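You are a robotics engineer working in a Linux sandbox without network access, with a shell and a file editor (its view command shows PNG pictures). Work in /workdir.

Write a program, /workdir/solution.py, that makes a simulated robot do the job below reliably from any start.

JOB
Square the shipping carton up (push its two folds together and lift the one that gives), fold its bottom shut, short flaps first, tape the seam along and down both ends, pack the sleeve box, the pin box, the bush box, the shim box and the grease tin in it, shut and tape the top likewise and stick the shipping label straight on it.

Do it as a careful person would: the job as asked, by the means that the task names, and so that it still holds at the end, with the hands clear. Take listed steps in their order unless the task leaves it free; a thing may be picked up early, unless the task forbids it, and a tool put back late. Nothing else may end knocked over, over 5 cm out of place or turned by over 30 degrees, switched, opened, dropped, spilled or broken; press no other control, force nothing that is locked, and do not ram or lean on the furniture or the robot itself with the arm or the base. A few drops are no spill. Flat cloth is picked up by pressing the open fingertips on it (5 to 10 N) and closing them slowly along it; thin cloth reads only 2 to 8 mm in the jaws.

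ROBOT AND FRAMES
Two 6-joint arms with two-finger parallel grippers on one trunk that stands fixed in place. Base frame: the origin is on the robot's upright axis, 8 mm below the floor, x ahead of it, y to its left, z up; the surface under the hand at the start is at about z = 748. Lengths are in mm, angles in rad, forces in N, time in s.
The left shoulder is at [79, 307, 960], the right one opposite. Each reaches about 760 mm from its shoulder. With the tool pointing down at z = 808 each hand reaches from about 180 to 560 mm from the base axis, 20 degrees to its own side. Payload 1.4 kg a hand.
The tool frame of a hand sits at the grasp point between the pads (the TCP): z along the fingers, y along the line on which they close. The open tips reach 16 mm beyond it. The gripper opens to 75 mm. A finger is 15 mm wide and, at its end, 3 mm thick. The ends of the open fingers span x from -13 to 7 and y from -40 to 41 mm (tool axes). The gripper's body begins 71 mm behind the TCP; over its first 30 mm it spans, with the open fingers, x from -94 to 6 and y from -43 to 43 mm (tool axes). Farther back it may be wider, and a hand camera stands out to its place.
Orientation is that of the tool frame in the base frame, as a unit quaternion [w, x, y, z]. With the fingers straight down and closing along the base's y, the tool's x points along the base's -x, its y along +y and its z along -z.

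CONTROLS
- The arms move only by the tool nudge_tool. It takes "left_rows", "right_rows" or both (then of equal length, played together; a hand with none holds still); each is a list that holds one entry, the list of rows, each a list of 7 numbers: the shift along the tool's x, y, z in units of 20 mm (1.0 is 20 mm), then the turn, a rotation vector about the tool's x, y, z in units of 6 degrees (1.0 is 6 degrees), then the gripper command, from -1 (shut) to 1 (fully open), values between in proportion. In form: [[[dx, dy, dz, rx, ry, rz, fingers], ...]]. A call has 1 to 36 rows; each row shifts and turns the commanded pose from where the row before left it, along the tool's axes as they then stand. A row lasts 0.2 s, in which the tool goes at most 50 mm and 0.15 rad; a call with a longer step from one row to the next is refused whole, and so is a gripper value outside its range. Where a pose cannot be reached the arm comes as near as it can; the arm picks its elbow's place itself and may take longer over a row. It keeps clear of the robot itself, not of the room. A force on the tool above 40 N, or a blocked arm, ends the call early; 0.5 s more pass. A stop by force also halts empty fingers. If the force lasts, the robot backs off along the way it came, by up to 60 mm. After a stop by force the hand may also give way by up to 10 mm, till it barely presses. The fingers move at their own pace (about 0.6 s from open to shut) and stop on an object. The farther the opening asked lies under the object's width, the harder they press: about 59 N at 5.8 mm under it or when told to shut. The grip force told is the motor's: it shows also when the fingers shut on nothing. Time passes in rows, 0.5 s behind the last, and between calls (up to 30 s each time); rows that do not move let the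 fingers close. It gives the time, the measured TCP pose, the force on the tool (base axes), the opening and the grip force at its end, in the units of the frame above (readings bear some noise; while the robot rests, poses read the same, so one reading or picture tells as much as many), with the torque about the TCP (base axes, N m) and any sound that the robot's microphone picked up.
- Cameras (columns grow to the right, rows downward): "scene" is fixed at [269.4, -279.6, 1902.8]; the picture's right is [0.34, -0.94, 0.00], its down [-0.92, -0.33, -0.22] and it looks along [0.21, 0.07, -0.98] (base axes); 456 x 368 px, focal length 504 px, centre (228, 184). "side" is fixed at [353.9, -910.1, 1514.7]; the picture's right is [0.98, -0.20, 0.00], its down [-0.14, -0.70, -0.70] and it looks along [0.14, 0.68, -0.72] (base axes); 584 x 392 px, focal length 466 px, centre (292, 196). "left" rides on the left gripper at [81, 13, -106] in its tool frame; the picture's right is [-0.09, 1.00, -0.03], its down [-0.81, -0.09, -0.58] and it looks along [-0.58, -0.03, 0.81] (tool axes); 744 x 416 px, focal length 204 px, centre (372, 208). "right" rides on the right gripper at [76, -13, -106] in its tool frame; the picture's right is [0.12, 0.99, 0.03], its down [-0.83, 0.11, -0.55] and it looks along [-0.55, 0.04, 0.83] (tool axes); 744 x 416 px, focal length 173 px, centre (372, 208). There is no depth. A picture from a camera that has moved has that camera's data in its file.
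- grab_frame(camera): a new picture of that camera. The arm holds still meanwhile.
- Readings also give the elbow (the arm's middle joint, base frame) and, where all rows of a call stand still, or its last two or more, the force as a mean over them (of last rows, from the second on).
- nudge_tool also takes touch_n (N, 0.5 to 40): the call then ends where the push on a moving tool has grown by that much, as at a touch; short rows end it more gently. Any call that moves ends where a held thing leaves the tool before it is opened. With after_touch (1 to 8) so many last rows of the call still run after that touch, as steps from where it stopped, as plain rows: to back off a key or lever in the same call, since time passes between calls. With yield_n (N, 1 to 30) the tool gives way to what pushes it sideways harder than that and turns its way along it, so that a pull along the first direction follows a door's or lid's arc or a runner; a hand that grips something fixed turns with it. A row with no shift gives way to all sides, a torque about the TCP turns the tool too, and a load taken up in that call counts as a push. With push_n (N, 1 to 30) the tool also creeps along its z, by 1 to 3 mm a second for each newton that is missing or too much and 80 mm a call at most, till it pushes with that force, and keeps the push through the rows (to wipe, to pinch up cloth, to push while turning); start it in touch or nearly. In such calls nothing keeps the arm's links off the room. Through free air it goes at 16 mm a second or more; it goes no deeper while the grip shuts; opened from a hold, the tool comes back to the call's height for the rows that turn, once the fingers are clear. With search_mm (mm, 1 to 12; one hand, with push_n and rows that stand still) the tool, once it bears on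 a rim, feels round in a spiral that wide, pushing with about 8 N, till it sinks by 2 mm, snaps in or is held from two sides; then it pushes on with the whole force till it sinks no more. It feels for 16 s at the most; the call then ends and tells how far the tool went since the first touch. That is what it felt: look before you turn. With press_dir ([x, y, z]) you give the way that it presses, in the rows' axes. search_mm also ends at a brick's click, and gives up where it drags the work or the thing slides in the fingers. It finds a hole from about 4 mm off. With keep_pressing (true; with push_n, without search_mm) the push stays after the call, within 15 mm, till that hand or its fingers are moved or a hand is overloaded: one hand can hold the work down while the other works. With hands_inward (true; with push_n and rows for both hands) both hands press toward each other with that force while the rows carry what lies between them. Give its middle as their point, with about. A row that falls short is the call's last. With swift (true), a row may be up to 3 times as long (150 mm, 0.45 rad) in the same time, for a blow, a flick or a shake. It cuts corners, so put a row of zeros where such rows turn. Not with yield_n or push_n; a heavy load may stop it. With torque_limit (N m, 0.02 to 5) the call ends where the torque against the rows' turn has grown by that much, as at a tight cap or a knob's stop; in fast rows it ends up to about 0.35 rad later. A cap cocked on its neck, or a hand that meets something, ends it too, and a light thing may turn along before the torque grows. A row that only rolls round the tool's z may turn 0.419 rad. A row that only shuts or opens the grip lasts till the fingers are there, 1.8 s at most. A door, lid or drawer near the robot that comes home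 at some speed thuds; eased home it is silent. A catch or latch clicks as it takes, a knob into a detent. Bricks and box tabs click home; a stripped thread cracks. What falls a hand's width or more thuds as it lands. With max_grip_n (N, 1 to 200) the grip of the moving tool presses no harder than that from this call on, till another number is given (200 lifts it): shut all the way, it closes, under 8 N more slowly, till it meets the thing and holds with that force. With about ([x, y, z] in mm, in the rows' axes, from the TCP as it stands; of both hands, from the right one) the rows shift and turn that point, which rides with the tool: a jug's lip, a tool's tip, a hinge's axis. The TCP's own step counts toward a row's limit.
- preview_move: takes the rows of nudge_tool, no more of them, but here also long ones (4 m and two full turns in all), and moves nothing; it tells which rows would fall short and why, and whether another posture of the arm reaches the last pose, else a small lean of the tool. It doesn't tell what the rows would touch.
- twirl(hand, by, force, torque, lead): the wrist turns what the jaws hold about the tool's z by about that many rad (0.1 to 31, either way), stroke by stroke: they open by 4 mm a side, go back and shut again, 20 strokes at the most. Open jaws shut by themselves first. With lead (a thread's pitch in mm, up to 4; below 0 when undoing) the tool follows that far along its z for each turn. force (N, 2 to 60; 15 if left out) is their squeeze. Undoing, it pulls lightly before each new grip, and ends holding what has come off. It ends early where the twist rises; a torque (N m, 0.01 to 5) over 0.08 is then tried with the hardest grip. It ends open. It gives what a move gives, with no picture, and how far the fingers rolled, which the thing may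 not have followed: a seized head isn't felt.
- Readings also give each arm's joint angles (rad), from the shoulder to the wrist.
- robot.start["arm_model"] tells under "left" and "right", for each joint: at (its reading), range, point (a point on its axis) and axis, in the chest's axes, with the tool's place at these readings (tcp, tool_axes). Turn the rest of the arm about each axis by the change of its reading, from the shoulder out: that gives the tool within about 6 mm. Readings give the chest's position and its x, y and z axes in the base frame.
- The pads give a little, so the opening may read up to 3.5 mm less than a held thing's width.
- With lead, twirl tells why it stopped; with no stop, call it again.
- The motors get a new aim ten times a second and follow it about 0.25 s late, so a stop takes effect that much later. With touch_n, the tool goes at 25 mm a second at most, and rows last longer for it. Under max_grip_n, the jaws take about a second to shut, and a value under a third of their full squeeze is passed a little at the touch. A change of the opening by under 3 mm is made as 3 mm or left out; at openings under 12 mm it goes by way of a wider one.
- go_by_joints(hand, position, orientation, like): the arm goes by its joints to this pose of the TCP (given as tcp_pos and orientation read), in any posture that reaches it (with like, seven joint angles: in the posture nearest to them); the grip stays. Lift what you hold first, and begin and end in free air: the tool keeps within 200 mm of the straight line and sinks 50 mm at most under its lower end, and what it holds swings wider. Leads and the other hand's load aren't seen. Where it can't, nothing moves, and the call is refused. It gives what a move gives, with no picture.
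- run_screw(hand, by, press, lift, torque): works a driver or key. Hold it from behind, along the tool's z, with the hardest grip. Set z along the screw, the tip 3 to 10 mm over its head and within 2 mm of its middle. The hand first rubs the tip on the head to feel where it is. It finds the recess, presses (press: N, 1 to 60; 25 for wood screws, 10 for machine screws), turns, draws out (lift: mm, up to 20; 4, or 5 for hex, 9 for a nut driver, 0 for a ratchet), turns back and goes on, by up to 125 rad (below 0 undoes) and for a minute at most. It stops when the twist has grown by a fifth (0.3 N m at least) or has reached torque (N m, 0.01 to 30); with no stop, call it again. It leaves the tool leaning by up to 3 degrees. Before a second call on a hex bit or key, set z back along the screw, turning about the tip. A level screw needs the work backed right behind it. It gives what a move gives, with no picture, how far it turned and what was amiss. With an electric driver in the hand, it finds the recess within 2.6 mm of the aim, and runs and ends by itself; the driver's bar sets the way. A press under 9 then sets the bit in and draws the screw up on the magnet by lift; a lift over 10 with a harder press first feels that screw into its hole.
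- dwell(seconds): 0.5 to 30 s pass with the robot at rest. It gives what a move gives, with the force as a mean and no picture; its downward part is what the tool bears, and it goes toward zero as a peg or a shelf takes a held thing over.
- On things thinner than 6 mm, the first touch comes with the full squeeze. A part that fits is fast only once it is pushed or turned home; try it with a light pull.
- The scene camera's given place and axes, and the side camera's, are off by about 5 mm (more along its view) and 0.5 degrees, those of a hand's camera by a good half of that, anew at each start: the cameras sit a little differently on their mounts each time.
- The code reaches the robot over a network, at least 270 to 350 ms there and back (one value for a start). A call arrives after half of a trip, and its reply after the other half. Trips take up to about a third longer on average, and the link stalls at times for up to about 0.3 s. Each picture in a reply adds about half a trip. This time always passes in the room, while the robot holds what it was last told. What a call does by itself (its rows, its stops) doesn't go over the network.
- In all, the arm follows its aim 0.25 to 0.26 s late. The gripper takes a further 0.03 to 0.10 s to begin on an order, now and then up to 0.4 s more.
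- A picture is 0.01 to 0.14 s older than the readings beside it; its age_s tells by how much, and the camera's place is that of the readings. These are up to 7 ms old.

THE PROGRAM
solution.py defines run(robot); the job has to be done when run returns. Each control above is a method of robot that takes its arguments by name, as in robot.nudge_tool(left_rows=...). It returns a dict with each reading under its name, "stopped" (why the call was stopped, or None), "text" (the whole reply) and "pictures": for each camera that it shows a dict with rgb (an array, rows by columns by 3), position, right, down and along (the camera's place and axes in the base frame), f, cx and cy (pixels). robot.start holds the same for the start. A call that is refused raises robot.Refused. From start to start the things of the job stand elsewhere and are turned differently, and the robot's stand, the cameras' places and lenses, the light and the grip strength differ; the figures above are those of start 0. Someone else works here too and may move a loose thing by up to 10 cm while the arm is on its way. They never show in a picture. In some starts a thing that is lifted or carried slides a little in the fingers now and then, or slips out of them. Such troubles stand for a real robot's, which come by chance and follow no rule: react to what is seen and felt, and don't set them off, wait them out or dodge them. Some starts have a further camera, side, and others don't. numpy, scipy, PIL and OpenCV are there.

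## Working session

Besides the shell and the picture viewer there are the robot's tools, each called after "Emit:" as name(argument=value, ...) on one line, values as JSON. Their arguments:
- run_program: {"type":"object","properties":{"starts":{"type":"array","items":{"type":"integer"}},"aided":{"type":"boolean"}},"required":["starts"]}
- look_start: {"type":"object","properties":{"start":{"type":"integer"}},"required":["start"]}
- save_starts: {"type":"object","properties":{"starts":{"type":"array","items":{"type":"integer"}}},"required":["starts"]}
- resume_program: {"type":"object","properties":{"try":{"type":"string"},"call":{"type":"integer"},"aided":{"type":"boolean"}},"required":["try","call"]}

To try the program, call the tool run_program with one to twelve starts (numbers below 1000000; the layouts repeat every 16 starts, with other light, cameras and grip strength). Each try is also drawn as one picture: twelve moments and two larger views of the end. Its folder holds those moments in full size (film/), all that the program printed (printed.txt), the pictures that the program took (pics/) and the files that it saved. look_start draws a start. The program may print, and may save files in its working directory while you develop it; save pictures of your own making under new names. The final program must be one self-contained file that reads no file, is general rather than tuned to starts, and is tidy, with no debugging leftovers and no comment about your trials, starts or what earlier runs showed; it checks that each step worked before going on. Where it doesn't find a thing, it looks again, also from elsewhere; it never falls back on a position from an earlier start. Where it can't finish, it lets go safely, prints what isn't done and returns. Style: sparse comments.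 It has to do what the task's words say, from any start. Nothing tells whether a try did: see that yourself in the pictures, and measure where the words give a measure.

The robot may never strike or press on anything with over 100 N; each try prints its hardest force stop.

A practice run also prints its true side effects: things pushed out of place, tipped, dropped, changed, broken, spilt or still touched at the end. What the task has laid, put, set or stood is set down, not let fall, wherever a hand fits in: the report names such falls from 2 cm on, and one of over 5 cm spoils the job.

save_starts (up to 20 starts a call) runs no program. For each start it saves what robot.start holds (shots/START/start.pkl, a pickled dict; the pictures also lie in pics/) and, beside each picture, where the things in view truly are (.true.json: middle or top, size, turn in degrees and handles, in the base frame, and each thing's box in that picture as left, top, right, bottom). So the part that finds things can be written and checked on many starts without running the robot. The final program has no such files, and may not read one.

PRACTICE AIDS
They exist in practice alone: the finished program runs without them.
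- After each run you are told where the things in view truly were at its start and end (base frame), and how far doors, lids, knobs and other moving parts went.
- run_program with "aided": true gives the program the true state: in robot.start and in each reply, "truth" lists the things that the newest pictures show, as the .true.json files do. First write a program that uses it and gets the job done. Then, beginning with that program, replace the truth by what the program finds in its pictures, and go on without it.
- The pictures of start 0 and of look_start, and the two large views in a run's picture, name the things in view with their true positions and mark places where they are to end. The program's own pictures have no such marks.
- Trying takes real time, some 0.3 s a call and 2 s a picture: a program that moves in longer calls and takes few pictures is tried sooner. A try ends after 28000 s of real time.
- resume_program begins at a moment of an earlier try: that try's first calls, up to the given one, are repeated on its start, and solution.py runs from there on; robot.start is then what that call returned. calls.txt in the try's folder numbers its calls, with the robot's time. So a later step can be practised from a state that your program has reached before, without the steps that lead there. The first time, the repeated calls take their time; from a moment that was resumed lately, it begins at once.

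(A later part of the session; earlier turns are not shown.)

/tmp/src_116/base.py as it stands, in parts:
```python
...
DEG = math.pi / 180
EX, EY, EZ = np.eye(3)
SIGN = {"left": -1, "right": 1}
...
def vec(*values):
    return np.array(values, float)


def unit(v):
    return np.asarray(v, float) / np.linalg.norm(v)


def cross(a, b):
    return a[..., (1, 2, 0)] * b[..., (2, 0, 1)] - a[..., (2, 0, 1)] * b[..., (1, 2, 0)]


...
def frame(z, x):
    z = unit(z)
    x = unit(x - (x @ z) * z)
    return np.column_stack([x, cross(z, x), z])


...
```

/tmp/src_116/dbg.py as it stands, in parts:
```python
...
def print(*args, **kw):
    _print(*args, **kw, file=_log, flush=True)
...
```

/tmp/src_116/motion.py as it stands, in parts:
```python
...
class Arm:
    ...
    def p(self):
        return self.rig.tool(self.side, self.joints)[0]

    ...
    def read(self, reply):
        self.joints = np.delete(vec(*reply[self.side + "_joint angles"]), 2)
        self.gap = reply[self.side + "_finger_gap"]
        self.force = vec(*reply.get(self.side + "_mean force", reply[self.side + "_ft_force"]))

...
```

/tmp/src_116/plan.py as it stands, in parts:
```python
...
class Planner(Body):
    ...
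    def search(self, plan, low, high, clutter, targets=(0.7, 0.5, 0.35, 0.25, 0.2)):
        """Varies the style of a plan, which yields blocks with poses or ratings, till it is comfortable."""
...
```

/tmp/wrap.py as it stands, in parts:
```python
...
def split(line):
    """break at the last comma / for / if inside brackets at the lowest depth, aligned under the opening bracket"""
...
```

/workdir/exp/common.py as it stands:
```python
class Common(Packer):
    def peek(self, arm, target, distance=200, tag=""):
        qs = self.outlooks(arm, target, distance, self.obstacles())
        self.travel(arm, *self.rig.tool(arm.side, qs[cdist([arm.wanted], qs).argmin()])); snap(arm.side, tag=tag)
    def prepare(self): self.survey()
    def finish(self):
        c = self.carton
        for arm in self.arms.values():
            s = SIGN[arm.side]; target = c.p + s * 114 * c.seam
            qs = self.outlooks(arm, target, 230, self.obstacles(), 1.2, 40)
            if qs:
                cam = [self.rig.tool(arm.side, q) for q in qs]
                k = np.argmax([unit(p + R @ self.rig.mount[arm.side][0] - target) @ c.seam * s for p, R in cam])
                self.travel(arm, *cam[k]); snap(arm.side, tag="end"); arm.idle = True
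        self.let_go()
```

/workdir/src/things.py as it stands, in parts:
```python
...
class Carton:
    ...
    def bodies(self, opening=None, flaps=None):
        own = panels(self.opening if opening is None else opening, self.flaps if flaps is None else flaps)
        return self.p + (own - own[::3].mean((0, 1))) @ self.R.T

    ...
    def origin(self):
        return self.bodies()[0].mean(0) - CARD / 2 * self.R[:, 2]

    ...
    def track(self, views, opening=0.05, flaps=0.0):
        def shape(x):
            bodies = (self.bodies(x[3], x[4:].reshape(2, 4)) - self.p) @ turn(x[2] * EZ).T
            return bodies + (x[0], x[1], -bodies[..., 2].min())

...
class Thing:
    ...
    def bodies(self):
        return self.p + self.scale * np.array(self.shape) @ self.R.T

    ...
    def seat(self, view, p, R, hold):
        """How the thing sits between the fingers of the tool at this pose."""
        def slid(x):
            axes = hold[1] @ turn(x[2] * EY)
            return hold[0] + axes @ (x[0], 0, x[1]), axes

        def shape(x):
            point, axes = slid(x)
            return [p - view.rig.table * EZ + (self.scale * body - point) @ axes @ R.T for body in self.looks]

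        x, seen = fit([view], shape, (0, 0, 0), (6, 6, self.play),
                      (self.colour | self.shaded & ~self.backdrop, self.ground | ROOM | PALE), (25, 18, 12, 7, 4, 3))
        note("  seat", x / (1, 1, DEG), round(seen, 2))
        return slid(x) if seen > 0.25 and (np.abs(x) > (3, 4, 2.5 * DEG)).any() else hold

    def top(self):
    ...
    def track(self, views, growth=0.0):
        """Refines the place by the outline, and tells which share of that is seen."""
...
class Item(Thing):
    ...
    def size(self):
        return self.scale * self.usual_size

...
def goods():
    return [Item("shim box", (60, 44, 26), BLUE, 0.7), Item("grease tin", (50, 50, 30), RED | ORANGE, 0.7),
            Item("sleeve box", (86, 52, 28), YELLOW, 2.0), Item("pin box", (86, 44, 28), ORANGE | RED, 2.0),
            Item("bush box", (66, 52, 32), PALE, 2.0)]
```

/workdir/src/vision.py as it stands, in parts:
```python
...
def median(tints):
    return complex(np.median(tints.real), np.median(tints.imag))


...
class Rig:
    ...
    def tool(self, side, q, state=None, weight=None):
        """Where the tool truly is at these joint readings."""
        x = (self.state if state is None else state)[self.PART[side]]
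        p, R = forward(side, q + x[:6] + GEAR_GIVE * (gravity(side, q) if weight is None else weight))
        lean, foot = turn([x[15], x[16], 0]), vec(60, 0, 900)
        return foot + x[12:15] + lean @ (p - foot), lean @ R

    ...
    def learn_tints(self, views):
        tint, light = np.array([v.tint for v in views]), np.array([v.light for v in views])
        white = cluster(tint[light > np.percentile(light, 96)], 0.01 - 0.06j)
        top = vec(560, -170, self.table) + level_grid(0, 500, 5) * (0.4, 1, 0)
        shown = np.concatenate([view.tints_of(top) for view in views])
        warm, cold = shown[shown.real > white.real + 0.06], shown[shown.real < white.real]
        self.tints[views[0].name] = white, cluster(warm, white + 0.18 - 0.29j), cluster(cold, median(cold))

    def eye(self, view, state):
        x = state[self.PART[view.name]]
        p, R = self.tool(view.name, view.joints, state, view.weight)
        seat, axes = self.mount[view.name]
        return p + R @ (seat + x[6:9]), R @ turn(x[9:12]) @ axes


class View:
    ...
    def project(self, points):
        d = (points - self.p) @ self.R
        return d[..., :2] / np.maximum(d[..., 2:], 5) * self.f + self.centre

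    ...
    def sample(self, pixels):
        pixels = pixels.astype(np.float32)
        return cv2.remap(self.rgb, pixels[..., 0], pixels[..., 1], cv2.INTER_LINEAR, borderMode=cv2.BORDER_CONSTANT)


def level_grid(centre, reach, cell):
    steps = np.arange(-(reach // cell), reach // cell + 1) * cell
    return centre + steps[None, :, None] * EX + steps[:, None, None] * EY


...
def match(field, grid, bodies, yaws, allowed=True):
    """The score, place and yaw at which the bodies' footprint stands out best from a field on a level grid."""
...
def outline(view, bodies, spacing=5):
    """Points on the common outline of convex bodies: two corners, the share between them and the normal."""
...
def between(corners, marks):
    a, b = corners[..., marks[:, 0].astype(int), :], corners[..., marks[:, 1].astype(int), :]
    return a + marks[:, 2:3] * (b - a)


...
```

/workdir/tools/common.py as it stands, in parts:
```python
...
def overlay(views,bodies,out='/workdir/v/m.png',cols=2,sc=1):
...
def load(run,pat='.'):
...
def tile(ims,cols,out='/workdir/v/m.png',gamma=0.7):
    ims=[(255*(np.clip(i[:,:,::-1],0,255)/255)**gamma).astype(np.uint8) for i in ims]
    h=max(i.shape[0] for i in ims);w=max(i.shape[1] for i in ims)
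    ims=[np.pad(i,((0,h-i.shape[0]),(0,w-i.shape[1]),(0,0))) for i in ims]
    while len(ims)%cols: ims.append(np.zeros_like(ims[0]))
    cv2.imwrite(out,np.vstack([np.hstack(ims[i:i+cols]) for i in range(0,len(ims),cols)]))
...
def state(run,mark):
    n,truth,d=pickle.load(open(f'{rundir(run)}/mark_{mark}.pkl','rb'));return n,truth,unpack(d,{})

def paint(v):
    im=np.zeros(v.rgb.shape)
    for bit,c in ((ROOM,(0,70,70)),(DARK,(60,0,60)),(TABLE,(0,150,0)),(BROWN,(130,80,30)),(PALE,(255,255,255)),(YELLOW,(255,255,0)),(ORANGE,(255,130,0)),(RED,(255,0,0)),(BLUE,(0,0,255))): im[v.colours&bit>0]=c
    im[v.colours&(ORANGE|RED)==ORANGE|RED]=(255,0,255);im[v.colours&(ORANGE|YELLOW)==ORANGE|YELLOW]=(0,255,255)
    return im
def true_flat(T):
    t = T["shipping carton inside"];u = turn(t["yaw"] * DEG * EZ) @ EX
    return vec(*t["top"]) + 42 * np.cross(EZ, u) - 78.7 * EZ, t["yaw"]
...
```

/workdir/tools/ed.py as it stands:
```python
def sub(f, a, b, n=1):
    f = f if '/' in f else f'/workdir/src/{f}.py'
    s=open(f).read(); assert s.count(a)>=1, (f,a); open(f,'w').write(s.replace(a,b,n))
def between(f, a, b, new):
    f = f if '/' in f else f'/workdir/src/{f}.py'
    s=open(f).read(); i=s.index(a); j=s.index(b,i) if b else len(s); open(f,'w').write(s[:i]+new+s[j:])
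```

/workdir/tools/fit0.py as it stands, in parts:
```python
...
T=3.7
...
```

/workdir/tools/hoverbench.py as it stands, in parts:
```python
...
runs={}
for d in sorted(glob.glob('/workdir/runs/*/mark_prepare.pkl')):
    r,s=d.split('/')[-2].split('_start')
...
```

```bash
cd /workdir && cat tools/common.py | cut -c1-220; grep -h "  seat" runs/09[5-9]*/log.txt runs/1*/log.txt | tr -d '[]' | awk '{d=sqrt($2*$2+$3*$3); n++; if (d>9 || $5<0.3) print $2,$3,$4,$5}END{print n}' | tr '\n' '|'
```

```text
exec(open('/workdir/src/base.py').read());exec(open('/workdir/src/motion.py').read());exec(open('/workdir/src/vision.py').read());exec(open('/workdir/src/plan.py').read())
import glob,pickle,sys,json,time,os
np.set_printoptions(precision=1,suppress=True,linewidth=200)
exec('T=3.7\n'+'def frame_of'+open('/workdir/tools/fit0.py').read().split('def frame_of')[1].split('if __name__')[0])
note=print
class Bot: pass
def start(i):
    b=Bot();b.last=pickle.load(open(f'/workdir/shots/{i}/start.pkl','rb'));b.joints=lambda s:np.delete(vec(*b.last[s+'_joint angles']),2)
    b.truth=list({t['name']:t for f in glob.glob(f'/workdir/shots/{i}/pics/*.true.json') for t in json.load(open(f))['things']}.values())
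    return b
def overlay(views,bodies,out='/workdir/v/m.png',cols=2,sc=1):
    ims=[]
    for v in views:
        o=cv2.resize(np.clip(v.rgb[:,:,::-1],0,255).astype(np.uint8),None,fx=sc,fy=sc)
        m=outline(v,bodies)
        for x in v.project(between(np.vstack(bodies),m)): cv2.circle(o,tuple(np.round((x+.5)*sc-.5).astype(int)),1,(255,0,0),-1)
        ims.append(o)
    h=max(i.shape[0] for i in ims);w=max(i.shape[1] for i in ims)
    ims=[np.pad(i,((0,h-i.shape[0]),(0,w-i.shape[1]),(0,0))) for i in ims]
    while len(ims)%cols: ims.append(np.zeros_like(ims[0]))
    cv2.imwrite(out,np.vstack([np.hstack(ims[i:i+cols]) for i in range(0,len(ims),cols)]))
import re
for _f in ('things','sight','handle','job'):
    if os.path.exists(f'/workdir/src/{_f}.py'): exec(open(f'/workdir/src/{_f}.py').read())
def rundir(run):
    run=str(run)
    return sorted(glob.glob('/workdir/runs/*'),key=lambda s:int(os.path.basename(s).split('_')[0]))[-1] if run=='last' else glob.glob('/workdir/runs/%03d_*%s'%(int(run.split(':')[0]),'start'+run.split(':')[1] if ':' in r
def load(run,pat='.'):
    out=[];gaps=[]
    if os.path.exists(rundir(run)+'/trace.pkl'):
        h=open(rundir(run)+'/trace.pkl','rb')
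        while True:
            try: gaps.append(pickle.load(h)[:2])
            except EOFError: break
    for f in sorted(glob.glob(rundir(run)+'/d/*.pkl')):
        if not re.search(pat,os.path.basename(f)): continue
        r=pickle.load(open(f,'rb'));rig=object.__new__(Rig);vars(rig).update(r['rig']);rig.tints=dict(getattr(rig,'tints',dict.fromkeys(Rig.PART,(0.01-0.06j,0.2-0.34j,-0.24-0.23j))))
        cam=next(iter(r['pictures']));v=View(rig,cam,r['pictures'][cam],([0]+[a[cam][3] for n,a in gaps if n<=int(os.path.basename(f)[:4]) and cam in a])[-1]);v.truth={t['name']:t for t in r['truth']};v.rig=rig;v.file=os
    return out
def tile(ims,cols,out='/workdir/v/m.png',gamma=0.7):
    ims=[(255*(np.clip(i[:,:,::-1],0,255)/255)**gamma).astype(np.uint8) for i in ims]
    h=max(i.shape[0] for i in ims);w=max(i.shape[1] for i in ims)
    ims=[np.pad(i,((0,h-i.shape[0]),(0,w-i.shape[1]),(0,0))) for i in ims]
    while len(ims)%cols: ims.append(np.zeros_like(ims[0]))
    cv2.imwrite(out,np.vstack([np.hstack(ims[i:i+cols]) for i in range(0,len(ims),cols)]))
def ortho(v,o,R,x0,x1,y0,y1,sc,grid=20):
    X,Y=np.meshgrid(np.arange(x0,x1,1/sc),np.arange(y1,y0,-1/sc))
    im=v.sample(v.project(o+X[...,None]*R[:,0]+Y[...,None]*R[:,1])).astype(np.uint8)
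    for x in range(-400,400,grid):
        for y in range(-400,400,grid): cv2.circle(im,(int((x-x0)*sc),int((y1-y)*sc)),2 if x%100==0 and y%100==0 else 1,(255,255,255) if x%100==0 or y==0 else (0,0,255),-1)
    return im
def unpack(o, memo):
    if isinstance(o, dict) and "__cls__" in o:
        if id(o) not in memo:
            memo[id(o)] = x = object.__new__(globals().get(o["__cls__"],Bot))
            vars(x).update({k: unpack(v, memo) for k, v in o.items() if k != "__cls__"})
        return memo[id(o)]
    if isinstance(o, dict): return {k: unpack(v, memo) for k, v in o.items()}
    if isinstance(o, (list, tuple)): return type(o)(unpack(v, memo) for v in o)
    return o
def state(run,mark):
    n,truth,d=pickle.load(open(f'{rundir(run)}/mark_{mark}.pkl','rb'));return n,truth,unpack(d,{})

def paint(v):
    im=np.zeros(v.rgb.shape)
    for bit,c in ((ROOM,(0,70,70)),(DARK,(60,0,60)),(TABLE,(0,150,0)),(BROWN,(130,80,30)),(PALE,(255,255,255)),(YELLOW,(255,255,0)),(ORANGE,(255,130,0)),(RED,(255,0,0)),(BLUE,(0,0,255))): im[v.colours&bit>0]=c
    im[v.colours&(ORANGE|RED)==ORANGE|RED]=(255,0,255);im[v.colours&(ORANGE|YELLOW)==ORANGE|YELLOW]=(0,255,255)
    return im
def true_flat(T):
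    t = T["shipping carton inside"];u = turn(t["yaw"] * DEG * EZ) @ EX
    return vec(*t["top"]) + 42 * np.cross(EZ, u) - 78.7 * EZ, t["yaw"]
def gauge(J,T):
    """errors of J's things against the truth, after a rigid fit"""
    names={'label':'shipping label','tape gun':'red tape gun'}
    P=[(t,T[names.get(t.name,t.name)]) for t in J.standing if t is not J.carton and names.get(t.name,t.name) in T]
    a=np.array([complex(*(t.p+97*t.R[:,1]*(t.name=='leaflet'))[:2]) for t,_ in P]+[complex(*J.carton.origin()[:2])]);b=np.array([complex(*u['centre'][:2]) for _,u in P]+[complex(*true_flat(T)[0][:2])])
    w=np.abs(a-b)<40;r=((a-a[w].mean()).conj()*(b-b[w].mean()))[w].sum();r/=abs(r)
    e=(a-a[w].mean())*r+b[w].mean()-b
    return ' '.join(f"{t.name[:3]} {abs(x):.0f}/{0 if 'tin' in t.name else wrap(turn_of(t.R)[2]/DEG+np.angle(r,deg=True)-u['yaw'],360 if 'gun' in t.name else 180):.0f}"+(f"/{t.size[0]-u['size'][0]:.1f}" if hasattr(t,'siz

def finalview(a,n,rig,gap=0):
    f=glob.glob(f'{rundir(a)}/pics/{n}_*.png')[0];pic=json.load(open(f[:-3]+'json'));pic['rgb']=cv2.imread(f)[:,:,::-1]
    return View(rig,f[:-4].split('_')[-1],pic,gap)
-0.3 -22.3 -12.4 0.55|1.2 10.2 14.7 0.64|-0. 1.2 0. 0.16|8.9 -4.6 1.4 0.22|-9.4 -1.2 0.8 0.78|2.4 1.8 0.1 0.29|1.9 -1.6 0. 0.08|1.9 -0. -6.6 0.07|-10.3 -6.9 0.5 0.38|-10.2 -3. -0.2 0.65|9.6 4.1 0.6 0.67|0.4 -0.6 0. 0.17|-2.1 0.4 -0. 0.06|-10.7 -1.6 3.7 0.59|11.2 3.8 0.2 0.3|-2.7 -5.9 3.2 0.05|2.5 4.6 -11.3 0.14|9.5 1.8 6.3 0.54|-6.1 -7.7 4.9 0.68|3. -5.9 2. 0.05|8.8 3.8 2.2 0.76|0.1 0.4 0. 0.15|3.7 -9.5 3.4 0.69|3.2 -14.2 -4.5 0.34|-0.8 -9.3 6.9 0.64|2. -23.6 3.2 0.09|2.7 -21. -7.7 0.46|1.8 -9.6 4.1 0.11|-1.6 -1.1 0.5 0.08|3. 0.8 -0.7 0.28|-3.8 -2.1 -3.7 0.25|1.1 1.1 0. 0.16|0. 0. 0. 0.0|-9.2 -0.3 6.9 0.53|7.2 -6. -0.8 0.71|5.3 -9.2 -0.8 0.43|9.4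 4.3 1.2 0.91|0.7 -2.9 0.3 0.23|-3.7 -0.6 1.8 0.28|-6.4 10.5 -0.1 0.59|2.7 -2. -0. 0.28|-8. 6.8 -0.2 0.42|3.7 9.5 0.1 0.17|5.3 -9.9 -0.6 0.59|2.3 0.6 1.7 0.03|4.8 3.7 0.4 0.29|-1.7 -14.2 -8.6 0.41|14.9 -1.8 10.8 0.02|1.3 -1.3 0.6 0.12|3.2 -4.4 -0. 0.2|7.3 -16.3 -1.2 0.16|0.8 4.7 -1. 0.21|6.6 7.5 2.8 0.48|3. -5.5 1.4 0.11|-0.3 -0.8 0. 0.11|11.7 0.9 0.5 0.51|5.1 1.4 0.2 0.08|0.5 2.5 1.7 0.03|-9.5 1.3 0. 0.59|9.1 2.3 1. 0.81|-5.1 11.2 -7.7 0.14|4.2 -8.6 1.9 0.43|-2.8 14.5 -0.3 0.5|-5.2 -1.4 1.6 0.03|-9.6 14. 0.3 0.25|12.9 -10.3 -10.9 0.07|8.8 4.8 4.8 0.11|-12. 1.6 0.3 0.42|5.9 0.6 0.4 0.24|0.8 0.7 0. 0.14|3.2 -18.2 0.1 0.54|-0. 13.5 -2.4 0.7|3.4 -0.6 0.1 0.18|-1.5 11.8 5.5 0.43|2.7 -10.8 -3.1 0.75|-11.3 -22.5 7.4 0.37|-2.8 4.3 0.4 0.29|0. 0. 0. 0.0|-9.1 -0.7 0.9 0.49|9.1 -2. 0.3 0.31|7.4 -16.4 3.5 0.15|-8.5 4.7 0.7 0.35|0.4 10. 7.7 0.75|-14.7 -0.6 2.8 0.52|-0.4 -9.2 2.3 0.62|-0.8 12.3 -0. 0.71|0.6 4.3 -0. 0.08|-4. -2. 1.3 0.05|-3.3 -22.1 16.3 0.37|3.4 2.1 0.1 0.19|32.4 -35.2 -1.1 0.56|698|
```

```bash
cd /workdir && ls runs/118_start236/d | tail -22 | tr '\n' ' '; cat > /tmp/v.py <<'E'
exec(open('/workdir/tools/common.py').read())
V=load(sys.argv[1],sys.argv[2]);ims=[]
for v in V:
    x0,y0,x1,y1=map(int,sys.argv[3:7]) if len(sys.argv)>3 else (0,0,744,416)
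    sc=float(sys.argv[7]) if len(sys.argv)>7 else .8
    ims+=[cv2.resize(i[y0:y1,x0:x1].astype(np.float32),None,fx=sc,fy=sc) for i in (v.rgb,paint(v))]
tile(ims,max(2,int(1300/ims[0].shape[1])//2*2))
E
```

```text
0433_right.pkl 0440_right.pkl 0449_right.pkl 0451_left.pkl 0460_left.pkl 0471_right.pkl 0483_right.pkl 0496_right.pkl 0498_left.pkl 0506_left.pkl 0517_right.pkl 0531_right.pkl 0546_right.pkl 0548_right.pkl 0560_right.pkl 0575_right.pkl 0577_right.pkl 0580_left.pkl 0606_right.pkl 0608_left.pkl 0623_right.pkl 0625_left.pkl 
```

```bash
cd /workdir && python3 /tmp/v.py 118:236 '0506|0531|0546' 222 40 522 340 1.0
```

```text
(no output)
```

View /workdir/v/m.png

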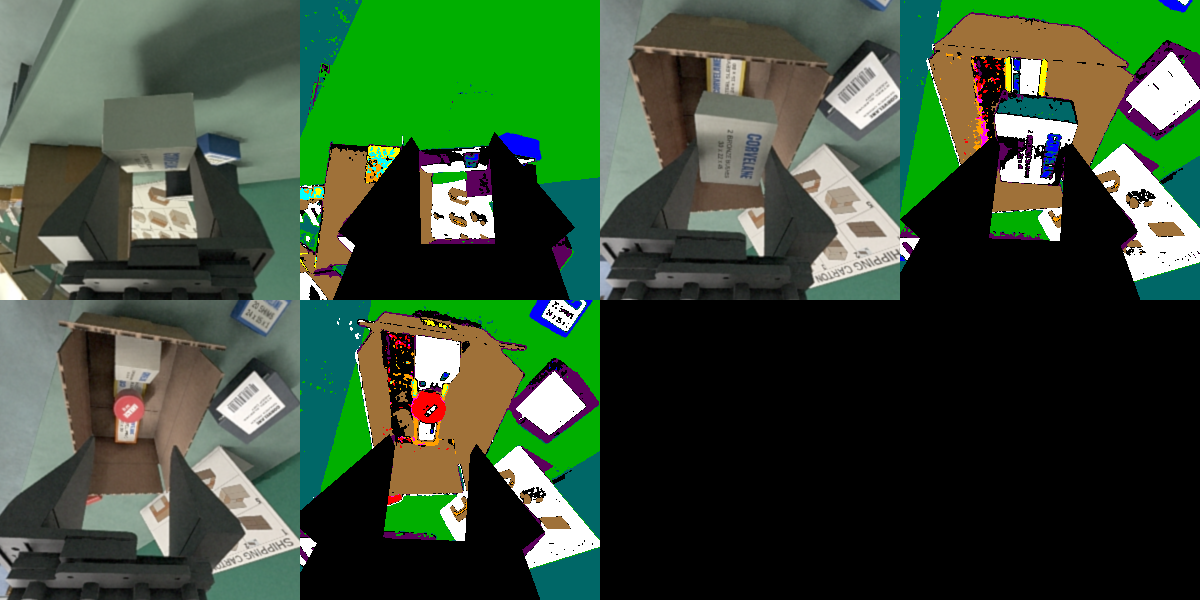

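```bash
cd /workdir && cat > tools/seatdata.py <<'E'
"""collects in-hand pictures of items with the true slide since the grip -> /tmp/seats.pkl"""
exec(open('/workdir/tools/common.py').read())
out=[]
for f in sorted(glob.glob('/workdir/runs/*/mark_prepare.pkl')):
    d=os.path.dirname(f);a=os.path.basename(d).replace('_start',':')
    if int(a[:3])<89 or not os.path.exists(d+'/trace.pkl') or len(glob.glob(d+'/d/*'))<40: continue
    _,T0,J=state(a,'prepare')
    A=np.array([it.p+it.size[2]/2*EZ for it in J.items]+[J.carton.origin()]);B=np.array([T0[it.name]['centre'] for it in J.items]+[true_flat(T0)[0]])
    off=np.median(B-A,0)
    tr=[]
    with open(d+'/trace.pkl','rb') as h:
        while True:
            try: tr.append(pickle.load(h))
            except EOFError: break
    files={int(os.path.basename(x)[:4]):os.path.basename(x) for x in glob.glob(d+'/d/*.pkl')}
    for side in SIGN:
        held=None;truth=dict(T0);prev=0
        for n,arms,fresh in tr:
            truth.update(fresh)
            if side not in arms: continue
            q,_,_,gap=arms[side];p,R=J.rig.tool(side,q)
            if held and abs(gap-held[0].width)>5: held=None
            if not held and prev>gap+8:
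                for it in J.items:
                    if abs(gap-it.width)<5 and np.linalg.norm(vec(*truth[it.name]['centre'])-off-p)<35:
                        held=it,(vec(*truth[it.name]['centre'])-off-p)@R,R
            prev=gap
            if held and n+1 in files and side in files[n+1]:
                it=held[0];t={x['name']:x for x in pickle.load(open(d+'/d/'+files[n+1],'rb'))['truth']}.get(it.name)
                if t: out.append(dict(a=a,n=n+1,name=it.name,scale=it.scale,first=held[1],R0=held[2],now=(vec(*t['centre'])-off-p)@R,tilt=t.get('tilt'),high=p[2]-J.rig.table,gap=gap,R=R))
pickle.dump(out,open('/tmp/seats.pkl','wb'))
D=np.array([o['now']-o['first'] for o in out]);print(len(D),'mean',D.mean(0),'std',D.std(0),np.percentile(np.abs(D),[90,99,100],axis=0))
for o in out:
    if np.linalg.norm((o['now']-o['first'])[::2])>11: print(o['a'],o['n'],o['name'][:4],(o['now']-o['first']).round(),end=' | ')
E
OMP_NUM_THREADS=1 python3 tools/seatdata.py
```

```text
496 mean [-0.   0.2  0.5] std [3.7 4.  2.5] [[ 5.8  6.2  3.6]
 [11.7 15.5  8.6]
 [21.8 19.9 20.6]]
089:35 100 pin  [12.  1.  4.] | 096:48 80 slee [-7.  6. 10.] | 098:51 559 bush [-12.  -7.   3.] | 098:51 80 slee [-22.   6.  15.] | 100:80 88 slee [-7.  2. 11.] | 100:80 628 shim [11.  3. -7.] | 101:83 91 slee [ 9. -3. -6.] | 101:83 434 pin  [-16.  -2.   2.] | 101:83 500 grea [ 12. -13.   1.] | 102:83 449 pin  [-15.   5.   3.] | 104:5011 595 shim [ 9. 11. 21.] | 
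```

```bash
cd /workdir && cat > /tmp/gs.py <<'E'
import glob,re,numpy as np
np.set_printoptions(precision=1,suppress=True,linewidth=200)
tape=[];carry=[]
for f in sorted(glob.glob('/workdir/runs/*/log.txt')):
    a=f.split('/')[3].replace('_start',':')
    if int(a[:3])<98: continue
    L=open(f).read().split('\n');ctx=''
    for k,l in enumerate(L):
        if re.match(r'(move|take|tape|pack) the',l): ctx=l
        if l.startswith('  seat') and ('gun' in ctx or ctx.startswith('tape the')):
            x=[float(v) for v in re.findall(r'-?\d+\.\d*',l)]
            nxt=' '.join(L[k+1:k+22]) if ctx.startswith('tape the') else ''
            (tape if ctx.startswith('tape the') else carry).append((a,x,L[k+1][:32] if not nxt else ('MISS' if 'MISSED' in nxt else ''),ctx[18:40]))
for nm,S in (('tape',tape),('carry',carry)):
    X=np.array([s[1] for s in S]);print(nm,len(X),X.mean(0),X.std(0))
    for s in S:
        if s[1][3]>.25 and (np.hypot(*s[1][:2])>9 or abs(s[1][2])>5) or s[2]=='MISS': print(' ',*s[:3+(nm=='carry')])
E
python3 /tmp/gs.py
```

```text
tape 80 [-0.6  0.4  1.2  0.7] [1.9 2.8 1.7 0.1]
  098:61 [-6.1, -7.7, 4.9, 0.68] 
  098:63 [8.8, 3.8, 2.2, 0.76] 
  098:63 [3.7, -9.5, 3.4, 0.69] 
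  099:73 [-0.8, 3.9, 2.8, 0.63] MISS
  099:75 [-5.2, -4.0, 7.9, 0.52] 
  101:94 [-1.1, 2.9, 0.9, 0.77] MISS
  101:94 [-0.3, 2.4, -1.2, 0.74] MISS
  101:94 [-1.0, 4.5, -0.0, 0.76] MISS
  101:94 [-1.2, 3.9, 1.0, 0.74] MISS
  101:94 [1.9, 1.2, 0.9, 0.77] MISS
  116:215 [-1.5, 11.8, 5.5, 0.43] 
  116:222 [-3.0, -5.8, -7.2, 0.57] 
carry 147 [-0.8 -1.6  0.8  0.5] [3.8 5.5 3.2 0.2]
  098:61 [9.5, 1.8, 6.3, 0.54]   put [-2.2 -7.3  0.3] [ 30.4 -95.7   0.1 -24
  099:73 [3.2, -14.2, -4.5, 0.34]   put [ 0.8 -3.1  2.8] [ 24.2  20.7  -7.8 -58
  099:73 [-0.8, -9.3, 6.9, 0.64]   put [ 2.  -1.2  5.1] [31.  0.  0.  0.  0.  
  099:75 [2.7, -21.0, -7.7, 0.46]   put [ 4.5 -2.   6.6] [ 30.  -20.8  -0.  -28
  100:82 [-9.2, -0.3, 6.9, 0.53]   put [ 0.  -3.7  5.4] [31.  0.  0.  0.  0.  
  100:84 [5.3, -9.2, -0.8, 0.43]   put [-0.7  2.9 -6.6] [ 25.5  -5.2  -0.2 -80
  101:92 [-1.7, -14.2, -8.6, 0.41]   put [ 4.4 -2.6  3.1] [ 35.3  75.3  -8.1 -12
  102:90 [6.6, 7.5, 2.8, 0.48]   put [  2.7 -10.7   8.4] [  42.  -180.    -3.1 
  104:5001 [4.2, -8.6, 1.9, 0.43]   put [ 2.9 -2.6  0.7] [ 28.7  14.6  -6.9 -47
  116:215 [2.7, -10.8, -3.1, 0.75]   put [-0.9 -3.1  4.1] [31.  0.  0.  0.  0.  
  116:218 [-11.3, -22.5, 7.4, 0.37]   put [ 0.1  1.8 -3.4] [  28.7 -135.    -6.7 
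  116:221 [-9.1, -0.7, 0.9, 0.49]   put [-0.3 -2.5  0.9] [  28.6  -92.2    0.1 
  116:222 [-8.5, 4.7, 0.7, 0.35]   put [-0.1 -1.4  0.5] [ 41.2 -61.    0.2 -22
  116:222 [0.4, 10.0, 7.7, 0.75]   put [-0.2 -0.6  1.8] [  30.1 -180.    -0.  
  116:229 [-14.7, -0.6, 2.8, 0.52]   put [-1.3 -2.4  0.5] [  22.7  -60.3    5.2 
  118:233 [-0.4, -9.2, 2.3, 0.62]   put [-1.3 -0.8 -0.1] [ 31.1   0.7   0.  -15
  118:235 [-3.3, -3.5, 5.8, 0.72]   put [ 1.  -1.7  1.5] [31.  0.  0.  0.  0.  
  118:236 [-3.3, -22.1, 16.3, 0.37]   put [-7.5 -2.6  0.4] [  32.3 -180.   -11.6 
```

```bash
cd /workdir && sed -i 's|held=it,(vec(\*truth\[it.name\]\[.centre.\])-off-p)@R,R$|held=it,(vec(*truth[it.name]["centre"])-off-p)@R,R,J.rig.tool(side,arms[side][1]),max(k for k in files if k<n),vec(*truth[it.name]["centre"])-off,truth[it.name]["yaw"]|; s|gap=gap,R=R))|gap=gap,R=R,p=p,grip=held[3],hover=held[4],c=held[5],yaw=held[6]))|' tools/seatdata.py && OMP_NUM_THREADS=1 python3 tools/seatdata.py | head -1 && cat > /tmp/sb0.py <<'E'
exec(open('/workdir/tools/common.py').read())
note=lambda *a:0
O=pickle.load(open('/tmp/seats.pkl','rb'));cur=None;out=[]
for o in O:
    if o['a']!=cur:
        cur=o['a'];J=state(cur,'prepare')[2];V=load(cur,r'^00[01]')[:6]
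        for v in V: v.rig=J.rig;v.p,v.R=J.rig.eye(v,J.rig.state)
        for side in SIGN: J.rig.learn_tints([v for v in V if v.name==side])
    vs=load(cur,'^(%04d|%04d)'%(o['hover'],o['n']))
    if len(vs)!=2 or vs[0].name!=vs[1].name: continue
    for v in vs: v.rig=J.rig;v.p,v.R=J.rig.eye(v,J.rig.state)
    it=[g for g in goods() if g.name==o['name']][0];it.scale=o['scale']
    p,R=o['grip'];y=unit(R[:,1]*(1,1,0));it.R=frame(EZ,cross(y,EZ));c=o['c']-((o['c']-p)@y)*y;it.p=vec(*c[:2],J.rig.table)
    it.track(vs[:1]);s=it.track(vs[:1])
    hold=((p-it.p)@it.R,it.R.T@R)
    got=[];note=lambda *a:got.append(a)
    it.seat(vs[1],o['p'],o['R'],hold)
    o.update(item=vars(it),hold=hold,old=(*got[0][1],got[0][2]),rig=vars(J.rig),views=[dict(name=v.name,opening=v.opening,f=v.f,centre=v.centre,rgb=v.rgb.astype(np.float16),joints=v.joints,weight=v.weight,p=v.p,R=v.R) for v in vs],hs=s);out.append(o)
pickle.dump(out,open('/tmp/seats2.pkl','wb'));print(len(out))
E
OMP_NUM_THREADS=1 python3 /tmp/sb0.py; ls -la /tmp/seats2.pkl; free -g | head -2
```

```text
496 mean [-0.   0.2  0.5] std [3.7 4.  2.5] [[ 5.8  6.2  3.6]
-rw-r--r-- 1 agent agent 1641466591 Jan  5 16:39 /tmp/seats2.pkl
               total        used        free      shared  buff/cache   available
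Mem:               3           0           3           0           0           3bash: 26538 Killed                     OMP_NUM_THREADS=1 python3 /tmp/sb0.py
```

```bash
cd /workdir && rm /tmp/seats2.pkl && sed -i 's/rgb=v.rgb.astype(np.float16)/light=v.light.round().astype(np.uint8)/' /tmp/sb0.py && OMP_NUM_THREADS=1 python3 /tmp/sb0.py; ls -la /tmp/seats2.pkl; df -h /workdir /tmp | cat; cat > /tmp/sb1.py <<'E'
exec(open('/workdir/tools/common.py').read())
O=pickle.load(open('/tmp/seats2.pkl','rb'))
def mk(o):
    rig=object.__new__(Rig);vars(rig).update(o['rig']);vs=[]
    for d in o['views']:
        v=object.__new__(View);vars(v).update(d,rig=rig);v.light=v.light.astype(np.float32);v.rgb=np.dstack([v.light]*3);vs.append(v)
    it=object.__new__(Item);vars(it).update(o['item']);return it,vs
if __name__=='__main__':
    ims=[]
    for o in O[-24:]:
        it,(v0,v1)=mk(o)
        g=level_grid(EZ,0.6,0.02)*it.size;h=o['hold']
        a=v0.sample(v0.project(it.p+g@it.R.T));b=v1.sample(v1.project(o['p']+(g-h[0])@h[1]@o['R'].T))
        ims+=[cv2.resize(np.hstack([a,b,0*a[:,:4]]),None,fx=1.6,fy=1.6)]
    tile(ims,6)
E
python3 /tmp/sb1.py
```

```text
496
-rw-r--r-- 1 agent agent 308938926 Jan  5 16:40 /tmp/seats2.pkl
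Filesystem      Size  Used Avail Use% Mounted on
/dev/vda        252G   13G   69G  16% /
/dev/vda        252G   13G   69G  16% /
```

View /workdir/v/m.png

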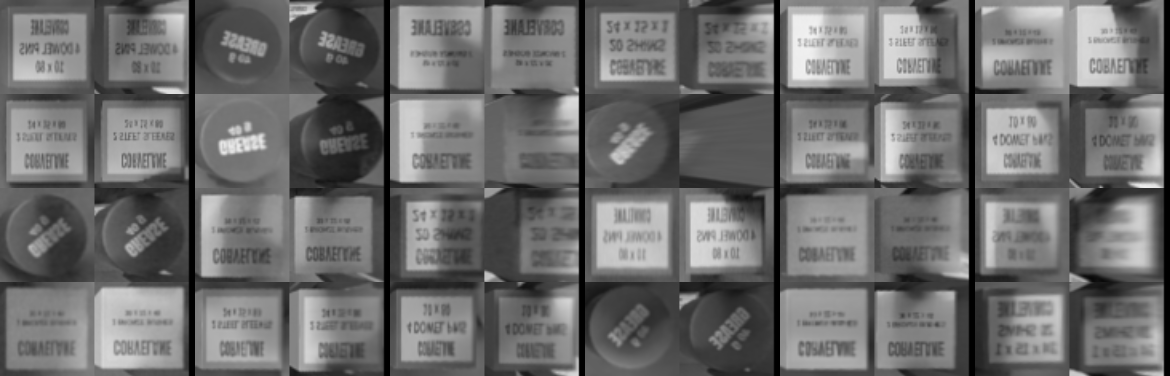

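```bash
cd /workdir && cat > /tmp/sb2.py <<'E'
__name__='x';exec(open('/tmp/sb1.py').read())
def band(a): return cv2.GaussianBlur(a,(0,0),1)-cv2.GaussianBlur(a,(0,0),3.5)
res=[]
S=np.array([(x,y,z) for x in np.arange(-24,25,1.5) for y in (-3,0,3) for z in np.arange(-24,25,2)])
for o in O[int(sys.argv[1])::2]:
    it,(v0,v1)=mk(o);h=o['hold']
    g=level_grid(EZ,0.45,0.025)*it.size
    def smp(v,P):
        px=v.project(P).astype(np.float32);return np.log(6+cv2.remap(v.light,px[...,0],px[...,1],1))
    a=band(smp(v0,it.p+g@it.R.T));a/=np.linalg.norm(a)
    base=(g-h[0])@h[1];sc=[]
    for s in S:
        b=band(smp(v1,o['p']+(base-s)@o['R'].T));sc.append((a*b).sum()/(np.linalg.norm(b)+1e-6))
    k=np.argmax(sc);n=o['R']@h[1].T@EZ
    res.append((o['a'],o['n'],o['name'],o['high'],unit(v1.p-o['p']-o['R']@base.mean((0,1)))@n,*S[k],sc[k],*o['old'],*(o['first']-o['now'])))
pickle.dump(res,open(f'/tmp/sb2_{sys.argv[1]}.pkl','wb'))
E
export OMP_NUM_THREADS=1; (python3 /tmp/sb2.py 0 & python3 /tmp/sb2.py 1; wait); cat > /tmp/sb3.py <<'E'
import pickle,numpy as np
np.set_printoptions(precision=1,suppress=True,linewidth=200)
R=pickle.load(open('/tmp/sb2_0.pkl','rb'))+pickle.load(open('/tmp/sb2_1.pkl','rb'))
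A=np.array([r[3:] for r in R]);ok=(A[:,5]>.6)&(A[:,1]>.25)
print(len(A),ok.sum(),'in carton',(A[:,0]>150).sum(),(ok&(A[:,0]>150)).sum())
T=A[:,[2,4]];Ol=A[:,6:8];seen=A[:,9]
print('texture mean',T[ok].mean(0),'std',T[ok].std(0),'pct',np.percentile(np.linalg.norm(T[ok],axis=1),[50,90,99,100]))
size=np.linalg.norm(A[:,6:9],axis=1);big=(np.abs(A[:,6:9])>(3,4,2.5)).any(1)
for nm,use in (('none',seen>9),('old',(seen>.25)&big),('new',(seen>.3+size/45)&big),('new60',(seen>.25+size/60)&big),('new30',(seen>.3+size/30)&big)):
    e=np.linalg.norm(T-Ol*use[:,None],axis=1)[ok];print(nm,np.percentile(e,[50,90,97,99,100]))
for r,o in zip(R,ok):
    if o and (np.hypot(r[5],r[7])>10 or np.hypot(r[9],r[10])>11): print(r[0],r[1],r[2][:4],round(r[3]),'tex',r[5],r[7],round(r[8],2),'outl',np.array(r[9:11]).round(),r[12],'true',np.array(r[13:16:2]).round())
E
python3 /tmp/sb3.py
```

```text
496 383 in carton 229 212
texture mean [ 2.7 -1.4] std [3.6 4.1] pct [ 4.3  9.8 16.  20. ]
none [ 4.3  9.8 12.5 16.  20. ]
old [ 3.6  9.2 12.7 16.8 40. ]
new [ 3.6  9.  12.3 13.7 16.6]
new60 [ 3.6  8.8 12.3 14.4 20. ]
new30 [ 3.6  9.2 12.3 14.4 19.7]
091:36 654 grea 224 tex 9.0 -12.0 0.69 outl [-0.  1.] 0.73 true [ 1. -2.]
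091:38 398 pin  64 tex -9.0 6.0 0.73 outl [-2. -3.] 0.77 true [-1. -2.]
091:39 452 bush 68 tex 9.0 -10.0 0.67 outl [ 1. -1.] 0.78 true [ 1. -1.]
092:42 534 bush 72 tex 1.5 -4.0 0.68 outl [13.  2.] 0.34 true [ 5. -0.]
092:42 613 shim 222 tex 18.0 -8.0 0.74 outl [11.  3.] 0.62 true [1. 2.]
092:44 67 slee 65 tex 9.0 6.0 0.79 outl [8. 5.] 0.86 true [-3.  2.]
098:56 572 shim 67 tex 13.5 -6.0 0.64 outl [7. 1.] 0.8 true [1. 1.]
098:61 456 grea 227 tex 12.0 -16.0 0.69 outl [ 4. -5.] 0.54 true [1. 1.]
098:63 475 grea 71 tex 9.0 -8.0 0.7 outl [2. 2.] 0.8 true [ 3. -1.]
100:80 582 bush 71 tex 10.5 2.0 0.87 outl [5. 3.] 0.87 true [-4. -4.]
101:83 500 grea 224 tex -1.5 6.0 0.76 outl [-5. 10.] 0.59 true [-12.  -1.]
101:86 468 bush 66 tex 7.5 -10.0 0.76 outl [6. 5.] 0.24 true [-2. -4.]
102:94 597 shim 222 tex 12.0 4.0 0.84 outl [11.  1.] 0.51 true [ 1. -2.]
104:104 520 grea 68 tex 9.0 -14.0 0.71 outl [-1. -0.] 0.58 true [2. 1.]
104:5001 454 grea 223 tex 3.0 -10.0 0.88 outl [ 1. -7.] 0.8 true [0. 3.]
104:5003 530 grea 222 tex 7.5 -10.0 0.83 outl [ 2. -2.] 0.61 true [ 4. -0.]
104:5011 425 slee 217 tex 10.5 -2.0 0.79 outl [5. 6.] 0.84 true [ 0. -1.]
116:218 437 pin  68 tex 10.5 -6.0 0.72 outl [3. 3.] 0.79 true [ 5. -0.]
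116:221 429 pin  220 tex -1.5 0.0 0.76 outl [-15.  14.] 0.62 true [-0.  1.]
116:222 476 grea 67 tex 7.5 -10.0 0.81 outl [-3.  1.] 0.85 true [-3. -1.]
116:229 349 slee 67 tex 4.5 -12.0 0.64 outl [ 2. -8.] 0.83 true [ 3. -8.]
118:233 600 bush 224 tex 3.0 6.0 0.77 outl [-16.   7.] 0.08 true [2. 3.]
089:37 460 grea 225 tex 12.0 -2.0 0.83 outl [6. 5.] 0.71 true [1. 1.]
089:37 559 shim 220 tex 12.0 0.0 0.69 outl [10.  0.] 0.6 true [-2.  1.]
098:51 559 bush 67 tex 13.5 0.0 0.76 outl [11.  4.] 0.3 true [12. -3.]
098:56 82 bush 69 tex 9.0 -8.0 0.74 outl [ 6. -1.] 0.43 true [-3.  1.]
100:84 441 slee 211 tex 12.0 2.0 0.65 outl [9. 4.] 0.91 true [ 1. -2.]
100:87 473 bush 222 tex 9.0 -14.0 0.81 outl [ 1. -3.] 0.74 true [-3. -4.]
102:90 475 grea 69 tex 7.5 -8.0 0.73 outl [0. 4.] 0.72 true [-6.  2.]
102:90 451 pin  224 tex -1.5 -10.0 0.84 outl [-4.  0.] 0.64 true [-1. -2.]
104:104 646 shim 220 tex 10.5 2.0 0.82 outl [9. 2.] 0.81 true [-2. -1.]
104:5001 411 pin  219 tex 4.5 0.0 0.74 outl [-15.  19.] 0.33 true [2. 3.]
104:5003 504 pin  222 tex 0.0 2.0 0.65 outl [-7. 15.] 0.22 true [-2.  2.]
104:5007 437 pin  223 tex 4.5 0.0 0.78 outl [-13.   3.] 0.42 true [-2.  1.]
107:210 414 grea 229 tex 7.5 -14.0 0.78 outl [ 2. -8.] 0.71 true [-2. -1.]
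118:233 541 grea 224 tex 0.0 12.0 0.83 outl [-1. 12.] 0.66 true [0. 4.]
118:236 531 bush 225 tex 3.0 -8.0 0.85 outl [ 32. -35.] 0.54 true [-0. -5.]
118:237 450 grea 229 tex 9.0 -6.0 0.78 outl [3. 1.] 0.71 true [-6.  1.]
```

```bash
cd /workdir && python3 - <<'E'
exec(open('/workdir/tools/ed.py').read())
sub('things','''        return slid(x) if seen > 0.25 and (np.abs(x) > (3, 4, 2.5 * DEG)).any() else hold
''','''        slide = np.abs(x) / (1, 1, DEG)
        return slid(x) if seen > 0.3 + np.linalg.norm(slide) / 45 and (slide > (3, 4, 2.5)).any() else hold
''')
E
grep -h -B1 "  packed" runs/09[5-9]*/log.txt runs/1*/log.txt | grep "  put" | tr -d '[]' | awk '{print $4}' | sort -n | awk '{a[NR]=$1}END{print NR, a[1],a[int(NR/2)]; for(i=NR-12;i<=NR;i++) printf a[i]" "}'; echo
cat > /tmp/fl.py <<'E'
import glob,re,numpy as np
rows={}
for f in sorted(glob.glob('/workdir/runs/*/log.txt')):
    a=f.split('/')[3].replace('_start',':')
    if int(a[:3])<96: continue
    L=open(f).read().split('\n')
    for k,l in enumerate(L):
        if l.startswith('watch') and re.match(r'  \d+ \[',L[k-1]) and re.search('l[tb]f=',L[k-1]):
            goal=int(L[k-1].split()[0]);top='ltf' in L[k-1]
            tr=[float(v) if v!='?' else np.nan for v in re.findall(r'f=([-\d.?]+)',L[k-1])]
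            e=[float(v) for v in re.findall(r'\[([^\]]*)\]',l)[2].split()]
            t=np.array(tr[2:] if goal==90 else tr[1::-1]);e=np.array(e[0::2] if goal==90 else e[1::2])
            rows.setdefault((goal,top),[]).append((a,e-.59*t))
for k,v in rows.items():
    E=np.array([x[1] for x in v]);print(k,len(E),np.nanmedian(E,0).round(1),np.nanstd(E,0).round(1),[(a,e.round().tolist()) for a,e in v if np.nanmax(np.abs(e))>7])
E
python3 /tmp/fl.py 2>/dev/null; ls runs/118_start235/d | tail -8 | tr '\n' ' '
```

```text
205 -3.7 1.3
8.9 8.9 8.9 10.1 10.8 10.8 11.2 11.5 12.4 12.5 13.4 13.8 14.2 
(150, False) 42 [-1.1 -1.1] [1.7 1.6] []
(90, False) 42 [-1.9 -1.3] [0.5 0.9] []
(102, True) 46 [-0.8 -2.2] [6.5 2.6] [('099:75', [-2.0, -8.0]), ('104:5003', [-0.0, -8.0]), ('118:235', [-28.0, -5.0]), ('118:235', [-26.0, -1.0]), ('118:235', [-25.0, -3.0])]
(90, True) 42 [-1.1 -2.2] [1.2 1. ] []
(42, True) 1 [-2.8 -0.6] [0. 0.] []
0618_right.pkl 0620_left.pkl 0635_right.pkl 0637_left.pkl 0655_right.pkl 0657_left.pkl 0674_right.pkl 0676_left.pkl 
```

```bash
cd /workdir && cat > /tmp/pp.py <<'E'
import glob,re
for f in sorted(glob.glob('/workdir/runs/*/log.txt')):
    a=f.split('/')[3].replace('_start',':')
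    if int(a[:3])<95: continue
    L=open(f).read().split('\n')
    for k,l in enumerate(L):
        if l.startswith('pack the'): c=l
        if l.startswith('  packed') and L[k-1].startswith('  put') and float(re.findall(r'-?\d+\.\d*',L[k-1])[2])>7.5: print(a,re.sub(' +',' ',c[9:48]+L[k-2]+L[k-1]))
E
python3 /tmp/pp.py; cat > /tmp/o.py <<'E'
exec(open('/workdir/tools/common.py').read())
J=state('118:235','fail')[2];V=load('118:235','0674|0676');c=J.carton
for v in V: v.rgb=255*(v.rgb/255)**.7
overlay(V,c.bodies(),sc=.85)
E
python3 /tmp/o.py
```

```text
096:48 bush box [10.1 -0.9 -0.8 12. 13.1] 0.5 seat [ 0.9 -1.9 0.2] 0.61 put [ 0.7 2. 13.8]
097:46 bush box [ 9.7 -0.9 -0.5 7.5 9.2] 0.6 seat [-2.1 0.4 -0. ] 0.06 put [ 0.2 3.6 14.2]
098:63 shim box [ 8. 1. -0.8 -11.8 6.4 seat [-1.3 -2.3 -0. ] 0.42 put [ 3. 1.5 10.8]
099:65 bush box [ 9.1 -0.1 -0.7 10.4 7.5] 0.5 seat [-0.2 -1. 0.2] 0.58 put [ 1.2 -1.3 8.9]
099:78 bush box [ 8. -0.1 -0.4 6.8 8.4] 0.7 seat [ 0.9 -2.2 0. ] 0.79 put [-0. 2.5 13.4]
099:78 shim box [ 9. 1. -1. -3.9 9.1] 0.3 seat [ 0.4 -0.7 0.4] 0.57 put [ 2.4 -0.8 11.5]
100:69 bush box [ 9.8 -0.5 -0.7 2.5 7.1] 0.6 seat [0. 0. 0.] 0.0 put [1. 1.9 8.6]
100:82 bush box [ 8.3 -1. -1. 10.6 3. ] 0.3 seat [-0.3 -0. 0. ] 0.77 put [ 2.3 -0.2 10.1]
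101:92 shim box [ 9.1 1. -1. -9.1 13.5] 0.2 seat [-1.4 3.3 0.2] 0.57 put [ 3. -0.5 11.2]
101:94 bush box [ 8.3 -1. -0.6 10.7 10. ] 0.6 seat [ 1.9 -0.7 0.1] 0.53 put [ 0.8 1.4 12.5]
102:94 bush box [ 8. -0.4 -0.4 9.5 9.2] 0.7 seat [ 1. -3.1 0.1] 0.59 put [-1.5 0.5 12.4]
104:5001 bush box [ 8. -0.7 -0.2 7.9 5.9] 0.4 seat [4.7 7.3 0.5] 0.74 put [ 2.5 -1.2 8. ]
104:5003 pin box [22.6 -1. 0.2 -0.5 0. ] 0.38 seat [-9.6 14. 0.3] 0.25 put [-0.2 1.9 8.6]
104:5003 bush box [30. 1. -0.7 -6.6 12.5] 0.5 seat [1.3 1.9 0.3] 0.82 put [ 1.3 -1.2 10.8]
104:5007 pin box [16. -0.4 -1. 0.9 7.7] 0.31 seat [-12. 1.6 0.3] 0.42 put [0.3 1.5 8.3]
104:5007 bush box [ 9.2 -0.4 -0.3 9. 8.9] 0.6 seat [ 0.8 -1.5 0.2] 0.77 put [-0.2 1.6 8.9]
107:210 bush box [ 9.1 -0.9 -0.9 11.5 3.9] 0.4 seat [ 2.2 -0.5 0. ] 0.54 put [1.2 1.3 8.1]
116:222 bush box [ 8. -1. -0.5 9.9 16. ] 0.7 seat [4.9 0.6 0.2] 0.71 put [1.6 0.4 8.8]
118:236 shim box [30. -0.2 -0.9 7. 9.9] 0.4 seat [6.3 4.6 0.5] 0.76 put [0.3 0.5 8.9]
```

View /workdir/v/m.png

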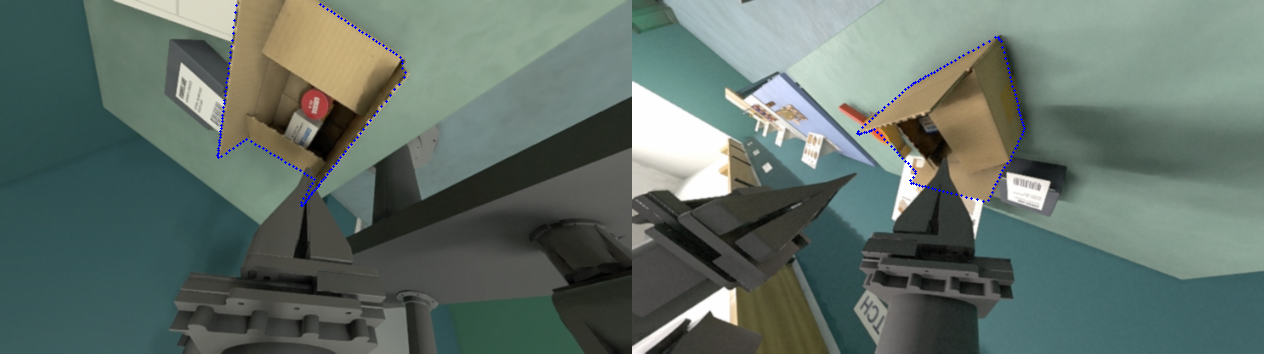

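```bash
cd /workdir && cat > /tmp/o.py <<'E'
exec(open('/workdir/tools/common.py').read())
J=state('118:235','fail')[2];v=load('118:235','0676')[0];c=J.carton;ims=[]
for base,a in ((v.rgb,60),(paint(v),35)):
    c.flaps[1,1]=a*DEG;B=c.bodies();o=cv2.resize(base.astype(np.float32),None,fx=4,fy=4,interpolation=0)
    for x in v.project(between(np.vstack(B),outline(v,B))): cv2.circle(o,tuple(np.round((x+.5)*4-.5).astype(int)),2,(0,0,255),-1)
    ims.append(o[120*4:230*4,240*4:380*4])
tile(ims,2)
E
python3 /tmp/o.py
```

```text
(no output)
```

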